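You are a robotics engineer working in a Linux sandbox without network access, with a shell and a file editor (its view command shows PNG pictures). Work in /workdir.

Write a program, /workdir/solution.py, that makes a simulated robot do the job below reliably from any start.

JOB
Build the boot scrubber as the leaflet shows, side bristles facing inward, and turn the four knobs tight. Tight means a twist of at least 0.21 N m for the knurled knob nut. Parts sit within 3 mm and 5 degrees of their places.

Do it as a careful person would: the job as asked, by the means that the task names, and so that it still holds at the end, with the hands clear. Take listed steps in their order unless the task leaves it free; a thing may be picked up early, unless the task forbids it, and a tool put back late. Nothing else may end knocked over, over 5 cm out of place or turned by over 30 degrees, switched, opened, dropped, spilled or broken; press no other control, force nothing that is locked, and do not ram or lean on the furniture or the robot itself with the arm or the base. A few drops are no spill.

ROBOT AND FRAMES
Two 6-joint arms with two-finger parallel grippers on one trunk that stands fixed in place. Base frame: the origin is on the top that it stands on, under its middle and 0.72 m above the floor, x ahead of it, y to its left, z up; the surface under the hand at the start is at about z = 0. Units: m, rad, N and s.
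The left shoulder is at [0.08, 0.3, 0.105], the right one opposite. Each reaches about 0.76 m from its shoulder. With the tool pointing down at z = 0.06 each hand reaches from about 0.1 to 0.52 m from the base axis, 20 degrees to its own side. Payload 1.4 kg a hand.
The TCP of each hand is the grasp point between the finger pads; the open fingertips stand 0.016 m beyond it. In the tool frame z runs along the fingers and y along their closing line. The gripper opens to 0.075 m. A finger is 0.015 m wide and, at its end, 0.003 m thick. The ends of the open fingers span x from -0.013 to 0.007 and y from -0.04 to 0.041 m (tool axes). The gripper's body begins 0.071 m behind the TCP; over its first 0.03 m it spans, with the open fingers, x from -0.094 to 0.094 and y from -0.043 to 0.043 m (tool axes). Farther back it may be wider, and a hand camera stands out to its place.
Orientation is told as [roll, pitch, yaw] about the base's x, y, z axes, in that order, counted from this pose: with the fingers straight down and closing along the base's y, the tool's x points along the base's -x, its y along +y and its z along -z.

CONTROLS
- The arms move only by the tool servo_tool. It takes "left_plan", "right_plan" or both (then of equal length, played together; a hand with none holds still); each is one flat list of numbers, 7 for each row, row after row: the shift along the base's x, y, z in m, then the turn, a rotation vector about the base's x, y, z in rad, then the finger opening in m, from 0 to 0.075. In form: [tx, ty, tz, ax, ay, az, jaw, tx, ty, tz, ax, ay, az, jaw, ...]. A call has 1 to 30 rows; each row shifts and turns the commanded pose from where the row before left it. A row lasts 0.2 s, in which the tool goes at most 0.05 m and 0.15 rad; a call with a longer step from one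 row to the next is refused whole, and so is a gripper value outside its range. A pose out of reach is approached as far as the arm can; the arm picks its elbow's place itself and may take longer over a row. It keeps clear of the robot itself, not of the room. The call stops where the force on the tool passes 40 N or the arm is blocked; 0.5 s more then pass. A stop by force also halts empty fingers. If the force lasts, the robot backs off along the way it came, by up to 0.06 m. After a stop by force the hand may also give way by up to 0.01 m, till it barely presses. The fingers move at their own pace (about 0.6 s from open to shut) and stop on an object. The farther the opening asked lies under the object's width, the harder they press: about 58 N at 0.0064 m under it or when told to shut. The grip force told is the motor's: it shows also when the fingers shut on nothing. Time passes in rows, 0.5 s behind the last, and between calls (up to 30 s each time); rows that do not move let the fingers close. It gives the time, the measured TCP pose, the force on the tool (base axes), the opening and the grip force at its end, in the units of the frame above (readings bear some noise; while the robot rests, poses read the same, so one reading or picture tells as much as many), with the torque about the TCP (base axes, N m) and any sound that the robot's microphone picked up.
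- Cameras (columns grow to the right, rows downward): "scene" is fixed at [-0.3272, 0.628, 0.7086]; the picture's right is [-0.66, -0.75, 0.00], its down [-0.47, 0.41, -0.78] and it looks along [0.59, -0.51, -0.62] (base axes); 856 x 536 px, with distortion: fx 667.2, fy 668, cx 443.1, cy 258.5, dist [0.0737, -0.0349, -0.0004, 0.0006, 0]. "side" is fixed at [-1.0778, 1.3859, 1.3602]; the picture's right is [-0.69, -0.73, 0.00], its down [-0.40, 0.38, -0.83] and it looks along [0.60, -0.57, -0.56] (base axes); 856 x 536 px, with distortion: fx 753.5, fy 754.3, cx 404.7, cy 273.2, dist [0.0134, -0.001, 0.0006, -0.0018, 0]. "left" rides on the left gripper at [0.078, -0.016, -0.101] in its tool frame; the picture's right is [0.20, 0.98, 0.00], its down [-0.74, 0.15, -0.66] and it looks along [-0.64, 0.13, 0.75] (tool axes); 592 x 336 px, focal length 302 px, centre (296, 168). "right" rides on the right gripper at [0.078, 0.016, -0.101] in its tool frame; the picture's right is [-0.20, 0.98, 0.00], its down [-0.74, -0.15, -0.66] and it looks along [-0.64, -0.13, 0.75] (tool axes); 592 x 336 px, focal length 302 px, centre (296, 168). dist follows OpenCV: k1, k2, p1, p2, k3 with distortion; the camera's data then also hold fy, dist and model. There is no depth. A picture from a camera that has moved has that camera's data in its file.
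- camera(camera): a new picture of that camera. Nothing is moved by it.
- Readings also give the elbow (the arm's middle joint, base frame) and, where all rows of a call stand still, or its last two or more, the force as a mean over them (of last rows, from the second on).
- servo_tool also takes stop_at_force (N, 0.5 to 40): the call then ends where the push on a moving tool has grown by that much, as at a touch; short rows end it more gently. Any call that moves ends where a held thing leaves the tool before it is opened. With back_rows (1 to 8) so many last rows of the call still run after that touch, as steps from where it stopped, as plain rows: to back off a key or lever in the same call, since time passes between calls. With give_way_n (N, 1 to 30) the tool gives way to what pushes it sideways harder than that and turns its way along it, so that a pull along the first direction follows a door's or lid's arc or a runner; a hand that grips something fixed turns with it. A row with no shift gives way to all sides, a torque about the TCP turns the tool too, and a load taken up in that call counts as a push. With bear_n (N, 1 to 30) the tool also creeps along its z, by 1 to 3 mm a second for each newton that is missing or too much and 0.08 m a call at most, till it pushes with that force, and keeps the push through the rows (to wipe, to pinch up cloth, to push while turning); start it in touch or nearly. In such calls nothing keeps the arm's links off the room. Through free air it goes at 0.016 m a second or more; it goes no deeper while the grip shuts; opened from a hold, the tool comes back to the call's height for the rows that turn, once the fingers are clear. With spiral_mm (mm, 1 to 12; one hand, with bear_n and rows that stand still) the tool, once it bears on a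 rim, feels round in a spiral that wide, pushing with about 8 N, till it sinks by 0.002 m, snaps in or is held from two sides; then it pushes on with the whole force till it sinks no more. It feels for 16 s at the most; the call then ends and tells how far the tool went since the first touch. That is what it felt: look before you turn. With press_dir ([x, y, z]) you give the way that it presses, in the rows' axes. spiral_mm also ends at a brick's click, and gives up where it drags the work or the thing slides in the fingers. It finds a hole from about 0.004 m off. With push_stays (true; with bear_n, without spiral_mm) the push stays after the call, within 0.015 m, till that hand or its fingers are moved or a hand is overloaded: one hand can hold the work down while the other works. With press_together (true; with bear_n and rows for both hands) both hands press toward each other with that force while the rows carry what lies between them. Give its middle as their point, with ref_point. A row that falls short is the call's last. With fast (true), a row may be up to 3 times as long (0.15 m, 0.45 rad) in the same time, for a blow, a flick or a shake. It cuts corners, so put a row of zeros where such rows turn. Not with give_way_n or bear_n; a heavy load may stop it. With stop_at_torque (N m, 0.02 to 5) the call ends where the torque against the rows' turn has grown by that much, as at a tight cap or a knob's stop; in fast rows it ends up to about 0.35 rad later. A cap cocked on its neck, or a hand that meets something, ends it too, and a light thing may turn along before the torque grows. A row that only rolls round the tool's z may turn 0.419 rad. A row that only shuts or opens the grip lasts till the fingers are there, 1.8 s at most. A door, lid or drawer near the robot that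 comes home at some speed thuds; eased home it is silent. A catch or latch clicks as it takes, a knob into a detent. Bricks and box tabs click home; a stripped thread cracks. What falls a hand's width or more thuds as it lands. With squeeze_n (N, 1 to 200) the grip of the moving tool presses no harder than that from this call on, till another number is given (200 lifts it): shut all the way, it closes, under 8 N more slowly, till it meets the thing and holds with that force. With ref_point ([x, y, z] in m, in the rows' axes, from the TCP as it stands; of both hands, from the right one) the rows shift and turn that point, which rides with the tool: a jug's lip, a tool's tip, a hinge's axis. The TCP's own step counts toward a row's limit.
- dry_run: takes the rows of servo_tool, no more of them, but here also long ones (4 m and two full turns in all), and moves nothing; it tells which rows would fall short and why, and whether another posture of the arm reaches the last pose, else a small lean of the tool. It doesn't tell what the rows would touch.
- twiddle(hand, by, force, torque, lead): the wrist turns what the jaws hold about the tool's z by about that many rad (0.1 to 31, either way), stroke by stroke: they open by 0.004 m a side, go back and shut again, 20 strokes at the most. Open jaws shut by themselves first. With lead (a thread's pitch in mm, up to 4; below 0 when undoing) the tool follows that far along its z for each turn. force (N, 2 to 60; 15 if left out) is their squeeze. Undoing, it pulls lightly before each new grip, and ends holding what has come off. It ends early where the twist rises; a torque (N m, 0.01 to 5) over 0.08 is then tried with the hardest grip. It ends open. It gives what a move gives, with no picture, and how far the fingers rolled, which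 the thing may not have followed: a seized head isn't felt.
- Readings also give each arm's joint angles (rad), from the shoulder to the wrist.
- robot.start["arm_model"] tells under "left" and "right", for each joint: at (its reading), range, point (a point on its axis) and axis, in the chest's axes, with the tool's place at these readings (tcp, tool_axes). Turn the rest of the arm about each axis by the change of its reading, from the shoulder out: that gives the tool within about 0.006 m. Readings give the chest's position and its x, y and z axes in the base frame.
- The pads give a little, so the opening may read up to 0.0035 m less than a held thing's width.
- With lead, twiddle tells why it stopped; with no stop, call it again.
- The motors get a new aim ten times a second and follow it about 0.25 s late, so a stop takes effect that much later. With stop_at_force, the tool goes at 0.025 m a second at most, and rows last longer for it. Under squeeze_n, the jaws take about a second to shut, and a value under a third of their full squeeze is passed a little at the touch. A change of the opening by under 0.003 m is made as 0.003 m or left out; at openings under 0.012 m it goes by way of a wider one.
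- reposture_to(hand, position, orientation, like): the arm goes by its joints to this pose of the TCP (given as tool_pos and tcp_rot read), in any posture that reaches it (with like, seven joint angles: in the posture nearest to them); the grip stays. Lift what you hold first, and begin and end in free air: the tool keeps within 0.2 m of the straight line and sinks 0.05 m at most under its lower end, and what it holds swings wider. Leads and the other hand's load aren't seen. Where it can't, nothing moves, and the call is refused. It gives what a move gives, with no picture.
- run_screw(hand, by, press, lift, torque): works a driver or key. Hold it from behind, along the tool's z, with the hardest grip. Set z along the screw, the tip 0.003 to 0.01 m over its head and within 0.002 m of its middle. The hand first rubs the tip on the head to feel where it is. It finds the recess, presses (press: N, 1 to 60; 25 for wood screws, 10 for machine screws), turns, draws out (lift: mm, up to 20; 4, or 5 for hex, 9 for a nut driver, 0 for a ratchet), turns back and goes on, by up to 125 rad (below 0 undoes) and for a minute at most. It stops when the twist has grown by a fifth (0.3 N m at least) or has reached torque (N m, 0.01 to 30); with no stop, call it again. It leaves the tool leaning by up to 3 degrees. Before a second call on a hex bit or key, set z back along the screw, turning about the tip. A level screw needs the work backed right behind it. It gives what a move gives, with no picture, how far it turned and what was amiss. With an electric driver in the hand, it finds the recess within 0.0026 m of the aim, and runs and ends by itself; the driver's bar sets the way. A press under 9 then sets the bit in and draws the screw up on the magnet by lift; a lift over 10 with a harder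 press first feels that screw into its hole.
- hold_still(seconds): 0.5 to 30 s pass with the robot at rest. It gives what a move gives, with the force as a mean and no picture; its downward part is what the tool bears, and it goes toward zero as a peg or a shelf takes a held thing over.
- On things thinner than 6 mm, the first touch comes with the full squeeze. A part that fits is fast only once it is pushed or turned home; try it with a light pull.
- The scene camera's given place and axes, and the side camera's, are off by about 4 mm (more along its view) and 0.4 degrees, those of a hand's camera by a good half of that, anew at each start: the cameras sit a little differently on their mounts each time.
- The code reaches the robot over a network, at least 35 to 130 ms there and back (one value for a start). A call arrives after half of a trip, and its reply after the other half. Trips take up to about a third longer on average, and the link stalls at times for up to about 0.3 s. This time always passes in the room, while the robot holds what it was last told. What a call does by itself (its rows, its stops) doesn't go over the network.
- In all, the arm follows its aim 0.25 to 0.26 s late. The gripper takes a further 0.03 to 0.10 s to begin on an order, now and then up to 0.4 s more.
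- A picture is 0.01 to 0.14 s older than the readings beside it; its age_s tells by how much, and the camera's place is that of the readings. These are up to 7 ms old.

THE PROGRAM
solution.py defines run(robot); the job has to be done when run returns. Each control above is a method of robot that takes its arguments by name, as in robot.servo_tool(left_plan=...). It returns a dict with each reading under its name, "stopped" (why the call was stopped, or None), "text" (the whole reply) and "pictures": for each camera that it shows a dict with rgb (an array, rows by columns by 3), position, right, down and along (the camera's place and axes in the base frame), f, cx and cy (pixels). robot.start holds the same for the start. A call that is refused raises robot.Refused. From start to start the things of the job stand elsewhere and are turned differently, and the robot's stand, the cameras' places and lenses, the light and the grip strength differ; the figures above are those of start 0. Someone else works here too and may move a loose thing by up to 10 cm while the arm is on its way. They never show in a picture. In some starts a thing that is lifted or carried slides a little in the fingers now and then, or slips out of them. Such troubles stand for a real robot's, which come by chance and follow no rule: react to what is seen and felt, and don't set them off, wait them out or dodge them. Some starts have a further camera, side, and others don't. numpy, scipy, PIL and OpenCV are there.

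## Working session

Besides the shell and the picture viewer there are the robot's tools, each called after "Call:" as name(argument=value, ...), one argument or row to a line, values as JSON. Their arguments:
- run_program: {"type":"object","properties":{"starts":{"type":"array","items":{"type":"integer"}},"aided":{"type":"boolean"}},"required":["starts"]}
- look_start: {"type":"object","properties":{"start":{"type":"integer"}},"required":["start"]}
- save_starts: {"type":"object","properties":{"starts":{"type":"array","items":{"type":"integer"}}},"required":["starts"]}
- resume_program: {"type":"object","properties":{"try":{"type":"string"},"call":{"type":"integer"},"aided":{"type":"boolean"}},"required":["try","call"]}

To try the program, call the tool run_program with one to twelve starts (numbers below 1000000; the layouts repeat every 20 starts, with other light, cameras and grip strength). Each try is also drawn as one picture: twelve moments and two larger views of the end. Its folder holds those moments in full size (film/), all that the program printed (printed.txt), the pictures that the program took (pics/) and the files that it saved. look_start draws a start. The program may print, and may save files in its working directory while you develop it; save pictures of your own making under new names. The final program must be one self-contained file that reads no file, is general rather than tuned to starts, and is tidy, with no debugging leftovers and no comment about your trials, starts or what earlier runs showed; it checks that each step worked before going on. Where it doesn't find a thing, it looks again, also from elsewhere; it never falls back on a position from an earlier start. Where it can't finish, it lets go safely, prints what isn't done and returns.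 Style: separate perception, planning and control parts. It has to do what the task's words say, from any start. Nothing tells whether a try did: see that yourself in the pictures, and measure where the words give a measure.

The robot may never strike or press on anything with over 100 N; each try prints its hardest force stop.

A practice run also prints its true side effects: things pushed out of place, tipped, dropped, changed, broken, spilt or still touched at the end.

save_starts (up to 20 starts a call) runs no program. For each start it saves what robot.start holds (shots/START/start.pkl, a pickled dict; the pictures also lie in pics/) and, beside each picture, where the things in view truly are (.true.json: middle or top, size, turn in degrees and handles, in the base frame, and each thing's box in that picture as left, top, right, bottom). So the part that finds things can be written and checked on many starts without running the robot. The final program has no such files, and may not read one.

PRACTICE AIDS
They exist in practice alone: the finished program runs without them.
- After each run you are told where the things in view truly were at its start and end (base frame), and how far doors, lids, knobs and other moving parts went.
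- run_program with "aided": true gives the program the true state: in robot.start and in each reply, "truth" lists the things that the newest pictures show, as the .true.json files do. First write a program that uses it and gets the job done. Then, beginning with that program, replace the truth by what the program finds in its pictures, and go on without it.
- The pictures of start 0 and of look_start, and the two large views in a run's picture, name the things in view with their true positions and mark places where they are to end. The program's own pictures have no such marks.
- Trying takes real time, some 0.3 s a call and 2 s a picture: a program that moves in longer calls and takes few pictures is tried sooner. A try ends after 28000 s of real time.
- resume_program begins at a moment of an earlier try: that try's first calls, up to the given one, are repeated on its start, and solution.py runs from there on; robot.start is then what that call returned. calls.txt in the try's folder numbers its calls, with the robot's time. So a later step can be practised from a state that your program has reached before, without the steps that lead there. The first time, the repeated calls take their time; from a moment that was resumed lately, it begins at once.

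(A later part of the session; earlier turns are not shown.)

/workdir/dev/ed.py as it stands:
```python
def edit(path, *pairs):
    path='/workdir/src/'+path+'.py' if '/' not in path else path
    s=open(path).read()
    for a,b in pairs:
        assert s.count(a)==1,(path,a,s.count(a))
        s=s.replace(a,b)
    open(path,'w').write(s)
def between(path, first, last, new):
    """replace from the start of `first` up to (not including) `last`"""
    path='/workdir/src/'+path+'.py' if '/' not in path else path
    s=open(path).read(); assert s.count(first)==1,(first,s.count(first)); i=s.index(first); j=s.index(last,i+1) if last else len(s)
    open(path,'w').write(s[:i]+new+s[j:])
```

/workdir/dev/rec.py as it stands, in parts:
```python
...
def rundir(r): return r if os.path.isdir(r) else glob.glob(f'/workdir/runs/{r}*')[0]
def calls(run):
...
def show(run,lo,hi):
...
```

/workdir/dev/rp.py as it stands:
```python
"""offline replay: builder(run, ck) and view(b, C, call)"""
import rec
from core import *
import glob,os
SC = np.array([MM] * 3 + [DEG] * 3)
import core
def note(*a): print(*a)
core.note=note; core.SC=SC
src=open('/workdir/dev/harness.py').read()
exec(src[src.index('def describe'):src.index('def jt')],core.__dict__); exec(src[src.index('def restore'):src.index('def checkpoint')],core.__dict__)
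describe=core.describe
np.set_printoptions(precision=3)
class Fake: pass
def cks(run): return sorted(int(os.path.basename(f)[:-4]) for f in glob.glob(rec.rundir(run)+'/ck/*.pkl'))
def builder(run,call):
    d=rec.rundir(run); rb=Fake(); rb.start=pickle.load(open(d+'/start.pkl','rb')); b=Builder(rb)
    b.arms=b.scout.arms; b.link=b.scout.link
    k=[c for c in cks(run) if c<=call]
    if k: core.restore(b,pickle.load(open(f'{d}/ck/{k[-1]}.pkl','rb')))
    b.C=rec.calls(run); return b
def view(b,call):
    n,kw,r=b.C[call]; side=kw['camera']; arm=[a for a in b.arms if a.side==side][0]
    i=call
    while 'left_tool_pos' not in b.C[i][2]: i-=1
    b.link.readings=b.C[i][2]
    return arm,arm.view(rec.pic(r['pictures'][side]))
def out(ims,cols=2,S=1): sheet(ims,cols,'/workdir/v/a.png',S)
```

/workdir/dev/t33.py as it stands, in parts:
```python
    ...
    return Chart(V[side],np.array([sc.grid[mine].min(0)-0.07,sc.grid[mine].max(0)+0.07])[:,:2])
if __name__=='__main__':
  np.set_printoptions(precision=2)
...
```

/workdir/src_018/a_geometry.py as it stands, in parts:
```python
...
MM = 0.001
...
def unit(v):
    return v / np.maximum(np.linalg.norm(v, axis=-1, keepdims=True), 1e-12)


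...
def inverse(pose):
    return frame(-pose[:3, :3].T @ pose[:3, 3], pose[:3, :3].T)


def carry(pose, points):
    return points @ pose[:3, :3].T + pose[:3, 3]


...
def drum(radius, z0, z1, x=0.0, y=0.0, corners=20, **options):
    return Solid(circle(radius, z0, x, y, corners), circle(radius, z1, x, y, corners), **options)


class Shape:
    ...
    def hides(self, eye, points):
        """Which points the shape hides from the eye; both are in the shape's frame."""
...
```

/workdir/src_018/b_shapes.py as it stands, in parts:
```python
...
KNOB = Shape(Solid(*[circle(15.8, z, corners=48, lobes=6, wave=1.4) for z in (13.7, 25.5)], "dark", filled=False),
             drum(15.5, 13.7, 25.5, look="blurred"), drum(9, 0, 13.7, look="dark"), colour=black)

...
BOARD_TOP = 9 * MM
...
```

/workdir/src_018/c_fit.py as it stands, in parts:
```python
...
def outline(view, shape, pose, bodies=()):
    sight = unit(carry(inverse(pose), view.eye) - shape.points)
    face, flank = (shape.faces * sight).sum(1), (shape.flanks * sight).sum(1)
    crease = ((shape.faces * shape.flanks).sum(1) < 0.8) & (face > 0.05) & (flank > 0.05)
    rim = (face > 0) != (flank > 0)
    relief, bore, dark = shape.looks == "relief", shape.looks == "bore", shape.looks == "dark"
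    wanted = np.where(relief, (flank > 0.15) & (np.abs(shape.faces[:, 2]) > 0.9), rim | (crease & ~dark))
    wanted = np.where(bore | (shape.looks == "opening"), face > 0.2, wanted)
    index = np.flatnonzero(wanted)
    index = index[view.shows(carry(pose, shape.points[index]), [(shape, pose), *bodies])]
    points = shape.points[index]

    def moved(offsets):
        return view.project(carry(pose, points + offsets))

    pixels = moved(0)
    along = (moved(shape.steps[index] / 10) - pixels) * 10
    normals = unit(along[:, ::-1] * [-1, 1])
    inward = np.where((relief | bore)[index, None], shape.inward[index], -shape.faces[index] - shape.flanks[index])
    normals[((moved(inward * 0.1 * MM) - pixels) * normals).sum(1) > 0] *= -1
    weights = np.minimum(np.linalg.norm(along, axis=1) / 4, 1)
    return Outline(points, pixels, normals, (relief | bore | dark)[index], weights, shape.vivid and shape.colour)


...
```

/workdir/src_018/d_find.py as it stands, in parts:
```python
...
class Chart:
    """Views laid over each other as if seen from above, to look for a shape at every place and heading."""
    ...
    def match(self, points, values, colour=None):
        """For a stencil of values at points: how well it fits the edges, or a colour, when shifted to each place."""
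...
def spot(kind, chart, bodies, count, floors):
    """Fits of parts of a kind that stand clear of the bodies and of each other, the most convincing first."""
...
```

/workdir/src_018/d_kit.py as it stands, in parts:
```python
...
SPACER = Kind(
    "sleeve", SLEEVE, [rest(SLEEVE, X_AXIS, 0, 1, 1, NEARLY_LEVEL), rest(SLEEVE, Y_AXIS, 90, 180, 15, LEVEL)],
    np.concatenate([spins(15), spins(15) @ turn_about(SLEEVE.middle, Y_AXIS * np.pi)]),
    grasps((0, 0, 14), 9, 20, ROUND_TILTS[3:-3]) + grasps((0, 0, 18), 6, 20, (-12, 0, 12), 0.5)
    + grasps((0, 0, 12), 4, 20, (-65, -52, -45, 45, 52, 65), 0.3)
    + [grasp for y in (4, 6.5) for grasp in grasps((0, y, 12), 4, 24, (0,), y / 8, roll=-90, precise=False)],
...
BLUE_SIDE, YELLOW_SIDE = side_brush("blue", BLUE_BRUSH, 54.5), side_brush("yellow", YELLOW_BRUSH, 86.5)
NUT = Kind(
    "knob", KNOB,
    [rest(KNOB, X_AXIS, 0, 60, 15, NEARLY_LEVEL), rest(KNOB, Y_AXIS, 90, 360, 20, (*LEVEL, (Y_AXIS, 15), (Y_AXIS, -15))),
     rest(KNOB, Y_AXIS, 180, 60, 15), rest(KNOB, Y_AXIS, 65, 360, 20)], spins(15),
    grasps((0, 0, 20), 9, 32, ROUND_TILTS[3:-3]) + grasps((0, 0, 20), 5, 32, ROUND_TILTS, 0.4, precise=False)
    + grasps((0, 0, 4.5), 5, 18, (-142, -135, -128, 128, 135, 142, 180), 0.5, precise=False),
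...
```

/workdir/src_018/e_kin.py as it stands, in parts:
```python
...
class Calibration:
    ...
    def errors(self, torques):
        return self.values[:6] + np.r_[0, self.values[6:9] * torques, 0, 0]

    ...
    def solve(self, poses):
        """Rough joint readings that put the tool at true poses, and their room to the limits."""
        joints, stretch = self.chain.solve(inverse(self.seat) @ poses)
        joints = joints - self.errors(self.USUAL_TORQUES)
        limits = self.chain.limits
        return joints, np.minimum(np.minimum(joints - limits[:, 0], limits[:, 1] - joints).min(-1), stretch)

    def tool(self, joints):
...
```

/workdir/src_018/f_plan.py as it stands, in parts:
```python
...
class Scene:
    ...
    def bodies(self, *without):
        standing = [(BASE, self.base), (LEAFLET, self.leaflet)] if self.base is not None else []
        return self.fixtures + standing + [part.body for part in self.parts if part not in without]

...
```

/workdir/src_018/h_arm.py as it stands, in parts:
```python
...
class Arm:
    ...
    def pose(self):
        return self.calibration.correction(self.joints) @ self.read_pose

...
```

```bash
cd /workdir && grep "\] cal\|\] base\|sight right" runs/018_start28/notes.txt | cut -c1-200; grep -B4 "SETBACK the base" runs/018_start2[358]/notes.txt | grep "   base" | cut -c1-140; cd dev; python - <<'EOF'
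import rec
rec.show('018_start28',836,845)
EOF
```

```text
[  26   61.4   11] sight right (np.float64(0.82), 477, array([10. , 27.5,  1. ,  3.1, -0.7, -0.1]))
[  29   70.2   13] sight right (np.float64(0.82), 505, array([ 6.6,  8.8, 22.9,  2.3, -2.3, -0.2]))
[  31   74.5   14] sight right (np.float64(0.86), 324, array([ 0.6, -6.9,  5.2, -1.2, -0.8, -0.7]))
[  34   83.2   14] sight right (np.float64(0.66), 176, array([-3.8, -0.8, -1.2, -0.6, -1.1, -0.7]))
[  36   86.1   15] sight right (np.float64(0.81), 289, array([ 0.7, -4.8,  4.4, -1.1, -1.1, -0.4]))
[  38   89.3   15] sight right (np.float64(0.92), 393, array([ 2. , -0.3,  0.6, -1. , -0.8, -0.9]))
[  40   92.0   16] sight right (np.float64(0.91), 637, array([-0.4,  0.9, -0.8, -0.1, -0.4, -0.3]))
[  42   95.6   17] sight right (np.float64(0.84), 542, array([ 0.1, -1.6, -1.9, -0.4,  0.1, -0.1]))
[  44  102.1   18] sight right (np.float64(0.86), 526, array([1.2, 2.3, 3.1, 0.3, 0.1, 0.4]))
[  44  102.1   18] cal [ -0.2   0.2  -0.9  -0.9  -2.7   1.6   0.    0.1   0.1 -10.5   3.6  -0.5   0.2  -0.7   0.   -0.8   1.3  -4.6  -0.3   0.    0.1]
[  44  102.1   18] cal [-0.2 -0.4 -0.3  4.6 -0.6 -0.4  0.   0.1  0.2 10.4 -3.8 -3.5 -0.2 -0.8 -0.   0.6  2.3  4.1 -0.4  0.2  0.1]
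[  44  102.1   18] base [317.4  54.5   0. ] -0.3341904471808662
runs/018_start23/notes.txt-[ 847 1589.5  131]    base 0.73 205 [-3.5  0.8 -0.6 -0.1  0.1  0.3] 4.2
runs/018_start23/notes.txt-[ 942 1816.5  139]    base 0.86 251 [-2.6  2.3  1.2  0.2  0.   0.4] 4.3
runs/018_start25/notes.txt-[ 544  911.7  127]    base 0.77 212 [-2.5  2.1  0.3  0.1  0.   0.4] 4.2
runs/018_start25/notes.txt-[1034 1891.5  165]    base 0.86 250 [-2.2  3.1  0.6  0.2 -0.   0.3] 4.3
runs/018_start28/notes.txt-[ 612 1030.2  142]    base 0.87 259 [-1.3  3.4  1.5  0.2 -0.1  0.3] 4.1
runs/018_start28/notes.txt-[ 633 1062.8  150]    base 0.88 262 [-2.8  4.2  1.7  0.2 -0.   0.5] 5.9
runs/018_start28/notes.txt-[ 656 1102.2  157]    base 0.77 215 [-3.2  4.3  2.2  0.3 -0.   0.5] 6.2
runs/018_start28/notes.txt-[ 682 1144.3  165]    base 0.85 115 [ 2.8  2.4  1.2 -0.1 -0.1  0.4] 4.6
runs/018_start28/notes.txt-[ 796 1367.4  175]    base 0.76 196 [-3.3  3.8  2.2  0.3  0.   0.5] 5.9
836 r 1 [0. 0. 0.] [0. 0. 0.] 0.044  -> [401.9 -24.3 161. ] [  4.2 -27.1 -17.1] [-1.0, 0.0, -0.8] [0.02, -0.02, 0.03] 0.044 1421.9 
837 r 3 [-1.   0.1 28.3] [-0.4 -0.1  0. ] 0.044  -> [400.3 -24.4 189.3] [  4.1 -27.4 -17. ] [-1.2, -3.1, -1.9] [0.02, 0.0, 0.02] 0.044 1423.1 
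838 r 26 [  8.4  -7.4 -16.4] [  9.8  -0.8 128.7] 0.044  -> [427.5 -18.1 177.1] [-11.1 -26.5 117.3] [-8.8, -4.2, -6.2] [0.29, -0.43, -0.01] 0.044 1429.2 
839 camera {'camera': 'right'}
840 r 4 [-14.9 -10.3 -20.1] [-2.2  3.4 -0.1] 0.044  -> [413.4 -26.5 174.8] [ -9.3 -27.2 117. ] [7.1, 3.6, 7.7] [-0.06, 0.17, 0.03] 0.0435 1431.4 
841 r 1 [0. 0. 0.] [0. 0. 0.] 0.0 {'squeeze_n': 30} -> [407.8 -28.3 171.9] [ -7.2 -27.4 115.4] [-8.1, -4.0, -2.2] [0.29, -0.45, -0.02] 0.0 1433.4 
842 r 1 [0. 0. 0.] [0. 0. 0.] 0.044  -> [415.3 -24.4 174.6] [ -9.9 -27.4 117.2] [-3.2, -2.1, 1.6] [0.04, 0.03, 0.04] 0.0433 1434.4 
843 r 4 [ 3.8  3.7 23.4] [ 1.3 -1.3  0.1] 0.044  -> [412.1 -27.5 174.7] [ -8.3 -27.1 115.8] [-3.2, -2.3, -2.7] [0.29, -0.37, 0.01] 0.0435 1435.7 
844 r 3 [ 0.1 -0.1 13.9] [-0.  0. -0.] 0.044  -> [410.3 -27.9 174.7] [ -8.  -27.  115.8] [-1.6, -1.7, -3.0] [0.24, -0.29, 0.01] 0.0435 1436.7 
845 r 3 [ 0.1 -0.1 13.9] [-0.  0. -0.] 0.044  -> [410.4 -27.9 174.7] [ -8.  -27.  115.8] [-2.8, -0.6, -2.5] [0.25, -0.35, 0.03] 0.0435 1437.8 
```

```bash
cd /workdir/dev; python - <<'EOF'
import rec,numpy as np,glob
C=rec.calls('018_start28')
for i in (837,838,840,841,842,843,845):
    r=C[i][2]; print(i,r['right_joint angles'],r['stopped'],[l for l in r['text'].split('\n') if not l.startswith(('left','right','clock','chest','head'))])
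C=rec.calls('018_start23')
for i in range(len(C)-5,len(C)):
    r=C[i][2]
    if 'left_joint angles' in r: print(i,r['left_joint angles'],r['left_tool_pos'],r['left_wrist_force'],r['stopped'],[l for l in r['text'].split('\n') if not l.startswith(('left','right','clock','chest','head'))])
EOF
grep -h "TEXT" ../runs/018_*/notes.txt | sed 's/^\[[^]]*\]//; s/[0-9.]\+/N/g' | cut -c1-200 | sort | uniq -c | sort -rn | head; tail -6 ../runs/018_start23/notes.txt | cut -c1-200
```

```text
837 [0.74, 0.515, 0.0, 0.922, 1.384, 1.937, 0.958] None []
838 [0.59, 0.616, 0.0, 0.813, 1.442, 1.145, -1.353] None []
840 [0.586, 0.559, 0.0, 0.915, 1.433, 1.126, -1.363] None []
841 [0.586, 0.56, 0.0, 0.92, 1.45, 1.122, -1.347] None []
842 [0.586, 0.559, 0.0, 0.916, 1.419, 1.124, -1.361] None []
843 [0.586, 0.567, 0.0, 0.899, 1.45, 1.129, -1.349] None []
845 [0.586, 0.562, 0.0, 0.906, 1.452, 1.129, -1.351] None []
1003 [0.463, -0.201, 0.0, 1.929, 1.442, 1.564, 1.847] [0.2412, 0.1612, 0.1445] [-4.2, 0.2, 0.1] None []
1004 [0.461, -0.201, 0.0, 1.929, 1.44, 1.564, 1.808] [0.2404, 0.1615, 0.1447] [-0.6, 0.2, 0.2] None []
1005 [0.461, -0.194, 0.0, 1.857, 1.503, 1.564, 1.81] [0.2407, 0.1615, 0.1613] [-0.8, 1.4, -1.5] None []
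1006 [0.459, -0.188, 0.0, 1.822, 1.531, 1.564, 1.806] [0.241, 0.1615, 0.1685] [-1.5, 0.0, -2.1] None []
1007 [-0.442, -0.176, 0.0, 1.405, 1.464, 1.576, 0.01] [0.2849, 0.4069, 0.268] [-0.5, -2.0, -2.6] None []
     27  TEXT ['stopped in row N (right hand): the torque grew by the amount asked; the commanded pose is now the measured one']
     27  TEXT ['stopped in row N (left hand): the torque grew by the amount asked; the commanded pose is now the measured one']
      2  TEXT ['stopped in row N (left hand): the held thing left the tool; the commanded pose is now the measured one']
[1003 1922.6  143] turn 0 stopped in row 3 (left hand): the torque grew by the amount  4 twist 0.01 off [0.3 1.4 0.1] [-4.2  0.2  0.1] tight
[1005 1924.9  143] TIGHTENED 4 True
[1005 1924.9  143] rise left 8.000000000000007
[1006 1926.0  143] SETBACK in recovery the left arm was stopped: out of reach
[1006 1926.0  143] travel left [282.8 408.7 270.7] 22
[1007 1929.0  144] END
```

```bash
cd /workdir/dev; python - <<'EOF'
import rec,numpy as np,glob,re,collections
for run,i in (('018_start28',843),('018_start23',1006)):
    C=rec.calls(run); r=C[i][2]; print([l for l in r['text'].split('\n') if 'reach' in l])
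print([l[:200] for l in rec.calls('018_start28')[838][2]['text'].split('\n')])
cnt=collections.Counter()
for d in glob.glob('../runs/018_*'):
    for n,kw,r in rec.calls(d.split('/')[-1]):
        for l in r.get('text','').split('\n'):
            if n=='servo_tool' and len(l)>60 and not re.match(r'(left|right)_\w+( angles)?:|chest',l): cnt[re.sub(r'-?[\d.]+','N',l)[:220]]+=1
for k,v in cnt.most_common(12): print(v,k)
EOF
```

```text
['right hand out of reach, approached as far as the arm can: row 3 (row 3: joint 4 at its end (1 is at the shoulder); short by 0.01 m and 0.0 rad)']
['left hand out of reach, approached as far as the arm can: row 2 (row 2: joint 4 at its end (1 is at the shoulder); short by 0.003 m and 0.0 rad)']
['clock: 1429.2', 'left_tool_pos: [0.2822, 0.4047, 0.2681]', 'left_tcp_rot: [0.009, -0.45, 0.452]', 'left_wrist_force: [0.4, -0.4, -0.1]', 'left_wrist_torque: [0.01, -0.01, 0.01]', 'left_opening: 0.0442', 'left_finger_force: 0.1', 'left_joint angles: [-0.431, -0.188, 0.0, 1.414, 1.466, 1.588, 0.019]', 'left_elbow: [0.0329, 0.2881, 0.364]', 'right_tool_pos: [0.4275, -0.0181, 0.1771]', 'right_tcp_rot: [-0.194, -0.463, 2.047]', 'right_wrist_force: [-8.8, -4.2, -6.2]', 'right_wrist_torque: [0.29, -0.43, -0.01]', 'right_opening: 0.044', 'right_finger_force: 0.0', 'right_joint angles: [0.59, 0.616, 0.0, 0.813, 1.442, 1.145, -1.353]', 'right_elbow: [0.203, -0.2039, 0.32]', "right joints allow a turn about the tool's z of: [0.0, -0.698]", 'chest position: [-0.0001, -0.0001, 0.1049]', 'chest axes: [[1.0, 0.0, 0.0], [0.0, 1.0, 0.0], [0.0, 0.0, 1.0]]']
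4079 left joints allow a turn about the tool's z of: [N, N]
3423 right joints allow a turn about the tool's z of: [N, N]
27 stopped in row N (left hand): the torque grew by the amount asked; the commanded pose is now the measured one
27 stopped in row N (right hand): the torque grew by the amount asked; the commanded pose is now the measured one
4 right hand out of reach, approached as far as the arm can: row N (row N: joint N at its end (N is at the shoulder); short by N m and N rad)
2 stopped in row N (left hand): the held thing left the tool; the commanded pose is now the measured one
1 left hand out of reach, approached as far as the arm can: row N (row N: joint N at its end (N is at the shoulder); short by N m and N rad)
```

```bash
cd /workdir; for s in 20 24 28 36; do echo == $s; grep -B9 "SETBACK.*isn't down" runs/018_start$s/notes.txt | grep "VERIFY\|SETBACK\|DROP" | sed 's/^\[ *\([0-9]*\)[^]]*\]/\1/' | tr -s ' ' | cut -c1-140| awk 'NR%2==0 || /SETB/'; done; grep -h "VERIFY" runs/018_*/notes.txt | awk '{for(i=1;i<=NF;i++) if ($i ~ /^[1-5]$/ && $(i+1) ~ /^[01]\.[0-9]*$/ && $(i-1) ~ /[a-z]$/) {print $(i-2),$(i-1),$i; break}}' | sort | uniq -c; grep -h "JAM\|DROPPED" runs/018_*/notes.txt | cut -c1-100; grep -c peck runs/018_*/notes.txt | tr '\n' ' '
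```

```text
== 20
183 VERIFY red sole brush 4 0.76 323 [-0.2 -2.1 2.3] [5.9 3.3 3.4 1.6] [0.4 0.5 0.4 0.5]
185 SETBACK the red sole brush isn't down on its seat
521 VERIFY yellow side brush 4 0.77 638 [1.4 0.5 3.6] [2.6 9.5] [0.5 0.3]
523 SETBACK the yellow side brush isn't down on its seat
== 24
152 VERIFY red sole brush 4 0.86 507 [ 0.3 -0.1 2.2] [1.4 0.7 4.5 3.3] [0.3 0.3 0.3 0.3]
154 SETBACK the red sole brush isn't down on its seat
== 28
121 VERIFY red sole brush 4 0.8 444 [ 4.8 -0.2 5.5] [5.5 5.3 9.9 9.8] [0.4 0.4 0.4 0.4]
123 SETBACK the red sole brush isn't down on its seat
== 36
137 VERIFY red sole brush 4 0.82 516 [ 5.9 -0.5 5.7] [ 6.4 6.1 11.8 11. ] [0.4 0.4 0.4 0.4]
139 SETBACK the red sole brush isn't down on its seat
     40 VERIFY sleeve 1
      6 VERIFY sleeve 2
     22 scraper bar 1
      6 scraper bar 2
      1 scraper bar 3
     39 side brush 1
      3 side brush 2
      1 side brush 3
      1 side brush 4
      1 side brush 5
     40 sole brush 1
     32 sole brush 2
     12 sole brush 3
      5 sole brush 4
      5 sole brush 5
[ 226  387.3   99] JAM scraper bar 66 (0, 0)
[ 369  586.8  127] JAM sleeve 62 (0, 0)
[ 371  589.7  127] JAM sleeve 63 (3, 0)
[ 373  592.8  127] JAM sleeve 62 (-3, 0)
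[ 375  595.9  127] JAM sleeve 63 (0, 2.5)
[ 429  691.6  146] JAM sleeve 74 (0, 0)
[ 431  694.5  146] JAM sleeve 74 (3, 0)
[ 506  790.2  153] JAM yellow side brush 19 (0, 0)
[ 508  793.0  153] JAM yellow side brush 18 (3, 0)
[ 194  336.7   74] JAM scraper bar 67 (0, 0)
[ 245  399.6   79] JAM sleeve 72 (0, 0)
[ 247  402.8   79] JAM sleeve 73 (3, 0)
[ 249  405.9   79] JAM sleeve 72 (-3, 0)
[ 242  412.0   88] JAM sleeve 70 (0, 0)
[ 244  415.0   88] JAM sleeve 71 (3, 0)
[ 246  417.7   88] JAM sleeve 71 (-3, 0)
[ 248  420.4   88] JAM sleeve 71 (0, 2.5)
[ 250  423.4   88] JAM sleeve 71 (0, -2.5)
[ 252  426.5   88] JAM sleeve 71 (5, 0)
[ 254  429.5   88] JAM sleeve 71 (-5, 0)
[ 256  432.4   88] JAM sleeve 71 (3, 3)
[ 360  568.5   97] JAM blue side brush 57 (0, 0)
[ 362  571.5   97] JAM blue side brush 56 (3, 0)
[ 364  574.4   97] JAM blue side brush 57 (-3, 0)
[ 245  424.3   80] JAM sleeve 70 (0, 0)
[ 247  427.6   80] JAM sleeve 70 (3, 0)
[ 249  430.8   80] JAM sleeve 70 (-3, 0)
[ 330  549.3   86] JAM sleeve 81 (0, 0)
[ 302  469.6   96] JAM sleeve 72 (0, 0)
[ 304  472.6   96] JAM sleeve 73 (3, 0)
[ 306  475.7   96] JAM sleeve 73 (-3, 0)
[ 308  478.9   96] JAM sleeve 73 (0, 2.5)
[ 374  579.9  107] JAM blue side brush 56 (0, 0)
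[ 211  368.4   84] JAM scraper bar 76 (0, 0)
[ 242  413.8   88] JAM sleeve 71 (0, 0)
[ 328  534.0   99] JAM sleeve 63 (0, 0)
[ 330  537.0   99] JAM sleeve 63 (3, 0)
[ 355  571.6  103] JAM blue side brush 57 (0, 0)
[ 237  395.6   78] JAM sleeve 72 (0, 0)
[ 265  432.4   80] JAM sleeve 73 (0, 0)
[ 267  435.4   80] JAM sleeve 73 (3, 0)
[ 275  458.2   94] JAM sleeve 82 (0, 0)
[ 277  461.4   94] JAM sleeve 82 (3, 0)
[ 388  629.3  113] JAM blue side brush 56 (0, 0)
[ 444  716.1  122] JAM yellow side brush 25 (0, 0)
[ 336  505.2   93] JAM sleeve 74 (0, 0)
[ 338  508.2   93] JAM sleeve 75 (3, 0)
[ 389  574.3   97] JAM blue side brush 57 (0, 0)
[ 391  577.4   97] JAM blue side brush 57 (3, 0)
[ 393  580.6   97] JAM blue side brush 57 (-3, 0)
[ 419  617.2  100] JAM blue side brush 51 (0, 0)
[ 448  661.5  103] JAM yellow side brush 25 (0, 0)
runs/018_start20/notes.txt:16 runs/018_start21/notes.txt:21 runs/018_start22/notes.txt:15 runs/018_start23/notes.txt:14 runs/018_start24/notes.txt:9 runs/018_start25/notes.txt:19 runs/018_start26/notes.txt:9 runs/018_start28/notes.txt:13 runs/018_start30/notes.txt:19 runs/018_start32/notes.txt:1 runs/018_start35/notes.txt:1 runs/018_start36/notes.txt:22 
```

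```bash
cd /workdir; f() { awk -F'[][ ]+' -v a=$2 -v b=$3 '$2>=a && $2<=b' runs/018_start$1/notes.txt | grep -v "travel\|checkp\|   base\| line\|lower\|down \|shut\|peck\|VERIFY\|skip" | sed 's/^\[ *\([0-9]*\)[^]]*\]/\1/' | tr -s ' ' | cut -c1-125; }; grep -h SETBACK runs/018_start{20,22,36,28}/notes.txt | cut -c1-90 | grep -v base; n=$(grep "SETBACK not where it was seen: sleeve" runs/018_start20/notes.txt | cut -c2-5); f 20 $((n-18)) $((n+75)); n=$(grep "SETBACK the scraper bar can" runs/018_start36/notes.txt | cut -c2-5); f 36 $((n-9)) $((n+24))
```

```text
[ 141  274.0   76] SETBACK the left arm was stopped: stopped in row 5 (left hand): the hel
[ 185  335.0   94] SETBACK the red sole brush isn't down on its seat
[ 324  513.4  116] SETBACK not where it was seen: sleeve
[ 383  608.4  135] SETBACK no way was found to take a sleeve to its seat
[ 523  815.7  159] SETBACK the yellow side brush isn't down on its seat
[ 725 1274.4  130] SETBACK not where it was seen: knob
[  97  212.8   64] SETBACK not where it was seen: red sole brush
[ 139  265.9   72] SETBACK the red sole brush isn't down on its seat
[ 220  367.9   80] SETBACK the scraper bar can't be brought anywhere as it is held
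[ 123  255.9   76] SETBACK the red sole brush isn't down on its seat
[ 290  479.0   95] SETBACK not where it was seen: sleeve
[ 504  806.5  130] SETBACK not where it was seen: knob
[ 842 1434.4  184] SETBACK the fingers didn't get hold of the knob
[ 843 1435.7  184] SETBACK in recovery the right arm was stopped: out of reach
[ 844 1436.7  184] SETBACK in recovery the right arm was stopped: out of reach
[ 845 1437.8  184] SETBACK in recovery the right arm was stopped: out of reach
[ 846 1438.8  184] WATCHDOG setbacks SETBACK in recovery the right arm was stopped: out of
    note('SETBACK in recovery', setback)  #DBG
306 load sleeve 1.0 0.89 41 [ 0.1 -0. -0.1 -0. -0.2 -0. ]
308 load sleeve 0.3 0.88 40 [-0.3 -0.1 -0.2 -0. -0. -0. ]
311 load sleeve 0.3 0.85 39 [0.4 0.1 0.2 0. 0. 0. ]
313 load sleeve 1.0 0.83 38 [ 0.1 -0.1 -0.2 -0. -0.1 -0. ]
320 PICK left sleeve [501.8 369.1 15.6] yaw 1 tilt 90 grasp 13 cost 4.8 2.4
322 confirm sleeve 0.93 0.87 12 [-1.7 -0.5 -2.5] [-0. 0. -0.]
324 confirm sleeve 0.53 0.46 34 [ 0.4 -0.5 -1.1] [ 0. -0. 0.7]
324 confirm sleeve 0.68 0.6 44 [-0.2 -0.6 1.2] [-0. -0.3 -0.6]
324 SETBACK not where it was seen: sleeve
324 rise left 4.0000000000000036
333 find sleeve 0.15 0.55 sleeve [503.9 369.9 9.9] yaw -19 tilt 86
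333 PICK left sleeve [503.9 369.9 9.9] yaw 2 tilt 90 grasp 18 cost 5.8 0.9
335 confirm sleeve 0.8 0.68 30 [-0.8 -1.8 2.1] [-0. -0.1 -0. ]
335 confirm sleeve 0.89 0.85 32 [-0.9 -2.3 1.6] [-0. 0. 0.3]
337 confirm sleeve 0.78 0.67 34 [-1. -1.7 2.4] [-0. -0.2 -0. ]
337 confirm sleeve 0.87 0.81 32 [-0.3 0.1 0.2] [-0. 0. 0.1]
341 load sleeve 2.0 0.86 27 [-0.1 1. 0.7 -0. 0. 0.1]
341 TO False [120. -12.1 10.1] 4.8
343 load sleeve 1.0 0.6 17 [-0.3 -0.1 -0.1 0. 0. -0. ]
349 confirm sleeve 0.83 0.79 30 [-0.1 1.1 -1.4] [-0.1 0. 0.2]
350 PICK right sleeve [120.4 0.5 10.6] yaw -90 tilt 90 grasp 14 cost 1.5 0.7
352 confirm sleeve 0.86 0.75 14 [1.6 0.2 0.5] [ 0. 0. -0.1]
354 confirm sleeve 0.89 0.83 52 [ 0.7 0.3 -0.3] [0.2 0. 0.1]
358 load sleeve 2.0 0.76 33 [-0.6 0.5 -0.9 0.1 -0.6 0.1]
358 TO True [230.8 -43.9 50. ] 0.9
360 load sleeve 1.0 0.89 39 [ 0.2 -0.6 -0.7 -0. 0.1 -0. ]
363 load sleeve 0.3 0.92 41 [-0. -0.1 -0. -0. 0. -0. ]
366 load sleeve 0.3 0.9 40 [0. 0.1 0. 0. 0. 0. ]
368 load sleeve 1.0 0.93 42 [-0. 0.2 -0.1 -0. 0.1 -0. ]
369 JAM sleeve 62 (0, 0)
371 JAM sleeve 63 (3, 0)
373 JAM sleeve 62 (-3, 0)
375 JAM sleeve 63 (0, 2.5)
383 SETBACK no way was found to take a sleeve to its seat
392 find sleeve 0.24 0.53 sleeve [499.7 329.2 12.2] yaw 22 tilt 86
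392 PICK left sleeve [499.7 329.2 12.2] yaw -6 tilt 90 grasp 19 cost 9.1 3.8
394 confirm sleeve 0.77 0.65 25 [ 0. -0.7 -0.8] [-0. -0.1 -0.1]
396 confirm sleeve 0.78 0.67 28 [ 0.1 -0.5 -0.3] [ 0. 0. -0.2]
212 PICK left scraper bar [328.9 489. 27.8] yaw -0 tilt 0 grasp 12 cost 2.7 0.4
214 confirm scraper bar 0.74 0.74 106 [ 0.2 -0.7 -0. ] [ 0. -0.1 0.1]
216 confirm scraper bar 0.66 0.65 106 [ 0.1 1.5 -1.7] [ 0.1 -0. 0.1]
220 load scraper bar 2.0 0.69 88 [-1.7 0.5 0.7 -0.3 -2.3 0.5]
220 SETBACK the scraper bar can't be brought anywhere as it is held
228 confirm scraper bar 0.74 0.7 111 [-0.7 -0.7 -1.6] [-0. 0.1 0.2]
230 PICK left scraper bar [333.1 298.4 25.6] yaw -45 tilt 0 grasp 13 cost 3.7 0.5
232 confirm scraper bar 0.79 0.78 97 [-0. -0.1 0.4] [ 0. -0.2 0.3]
234 confirm scraper bar 0.73 0.73 111 [ 0.3 0.4 -0.8] [ 0.1 -0.2 -0.1]
238 load scraper bar 2.0 0.79 95 [ 0.3 -0.4 -1.5 -0.1 -0.3 0.2]
238 TO True [457.9 55.2 56. ] 2.6
240 load scraper bar 1.0 0.81 91 [ 0.1 0.3 -0.5 -0.3 0.3 -0.3]
243 load scraper bar 0.3 0.8 91 [ 0.3 -0.4 0.4 0. -0.1 -0.1]
```

```bash
cd /workdir/dev && cat > ed2.py <<'EOF'
from ed import *
edit('b_shapes',
('''drum(15.5, 13.7, 25.5, look="blurred"), drum(9, 0, 13.7, look="dark"), colour=black)''',
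 '''drum(15.5, 13.7, 25.5, look="blurred"), drum(9, 0, 13.7, look="dark"), drum(4.2, 0, 13, look="bore"), colour=black)'''))
edit('c_fit',
("""    index = np.flatnonzero(wanted)
""","""    if dark.any():      # such edges don't show against the shape itself
        beside = shape.points + 1.5 * MM * unit(shape.faces + shape.flanks)
        wanted &= ~(dark & shape.hides(carry(inverse(pose), view.eye), beside - 0.05 * sight))
    index = np.flatnonzero(wanted)
"""))
edit('e_kin',
("""        joints = joints - self.errors(self.USUAL_TORQUES)
        limits = self.chain.limits
        return joints, np.minimum(np.minimum(joints - limits[:, 0], limits[:, 1] - joints).min(-1), stretch)
""","""        readings, (low, high) = joints - self.errors(self.USUAL_TORQUES), self.chain.limits.T
        room = np.minimum(np.minimum(joints, readings) - low, high - np.maximum(joints, readings))
        return readings, np.minimum(room.min(-1), stretch)
"""))
EOF
python ed2.py; cat > t37.py <<'EOF'
from rp import *
import re
np.set_printoptions(precision=2)
def searches(run):
    L=open(rec.rundir(run)+'/notes.txt').read().split('\n')
    return sorted({int(l[1:5]) for l in L if '] find ' in l or '] skip ' in l})
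def replay(run,n,kinds,centre=None,R=0.12,floors=(0,BOARD_TOP),drop=None):
    b=builder(run,n-1); i=n; V={'left':[],'right':[]}; k=max(c for c in cks(run) if c<n) if any(c<n for c in cks(run)) else 0
    while b.C[i][0]=='camera' and i>k and sum(map(len,V.values()))<16:
        V[b.C[i][1]['camera']].append(view(b,i)[1]); i-=1
        while b.C[i][0]!='camera' and i>k and b.C[i][1].get('step') is None and n-i<60: i-=1
    if drop: b.scene.parts=[p for p in b.scene.parts if p.fitted or p.kind not in kinds]
    for side in V:
        if not V[side]: continue
        ch=Chart(V[side],np.array(centre)+[[-R,-R],[R,R]])
        for kind in kinds:
            for f in spot(kind,ch,b.scene.bodies(),2,floors):
                print(' ',run,n,side,len(V[side]),kind.name,round(f.merit,2),'sup',round(f.support,2),'weak',round(f.weakest,2),'amt',round(f.amount),(carry(f.pose,kind.shape.middle)/MM).round(),round(np.degrees(np.arccos(f.pose[2,2]))))
if __name__=='__main__':
    replay('018_start21',814,[NUT],(0.46,-0.45),drop=1)
    for n in (863,946,997,1084): replay('018_start21',n,[NUT],(0.12,0),drop=1)
    replay('018_start21',1118,[NUT],(0.47,0.02),drop=1)
    replay('018_start24',632,[YELLOW_SIDE],(0.35,0.0),R=0.2,floors=(0,BOARD_TOP,0.026),drop=1)
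    for n in (333,392): replay('018_start20',n,[SPACER],(0.5,0.35),drop=1)
EOF
python t37.py
```

```text
  018_start21 814 right 3 knob 0.38 sup 0.78 weak 0.77 amt 83 [ 468. -458.   17.] 179
  018_start21 863 left 3 knob 0.14 sup 0.6 weak 0.52 amt 64 [120.  -1.  18.] 77
  018_start21 863 right 3 knob 0.18 sup 0.75 weak 0.65 amt 88 [120.  -3.  18.] 90
  018_start21 946 left 8 knob 0.24 sup 0.55 weak 0.5 amt 17 [120.   1.  12.] 2
  018_start21 946 right 8 knob 0.18 sup 0.55 weak 0.53 amt 19 [119.   1.  20.] 66
  018_start21 997 left 8 knob 0.22 sup 0.52 weak 0.49 amt 16 [119.   0.  12.] 2
  018_start21 997 right 8 knob 0.28 sup 0.56 weak 0.56 amt 19 [111. -10.  23.] 2
  018_start21 1084 left 8 knob 0.23 sup 0.52 weak 0.47 amt 16 [119.   1.  12.] 2
  018_start21 1084 right 8 knob 0.25 sup 0.48 weak 0.42 amt 16 [111.  -9.  22.] 0
  018_start21 1118 right 3 knob 0.2 sup 0.99 weak 0.78 amt 1 [483.  38.  22.] 1
  018_start24 632 left 8 yellow side brush 0.54 sup 1.0 weak 0.77 amt 41 [356. -64.  25.] 91
  018_start24 632 right 8 yellow side brush 0.35 sup 0.99 weak 0.77 amt 3 [374. -24.  42.] 0
  018_start20 333 left 3 sleeve 0.3 sup 0.55 weak 0.52 amt 60 [504. 370.  10.] 86
  018_start20 333 left 3 sleeve 0.29 sup 0.57 weak 0.49 amt 47 [502. 330.  11.] 100
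  018_start20 333 left 3 sleeve 0.13 sup 0.42 weak 0.34 amt 36 [495. 350.  10.] 77
  018_start20 392 left 3 sleeve 0.29 sup 0.58 weak 0.53 amt 45 [501. 330.   8.] 86
```

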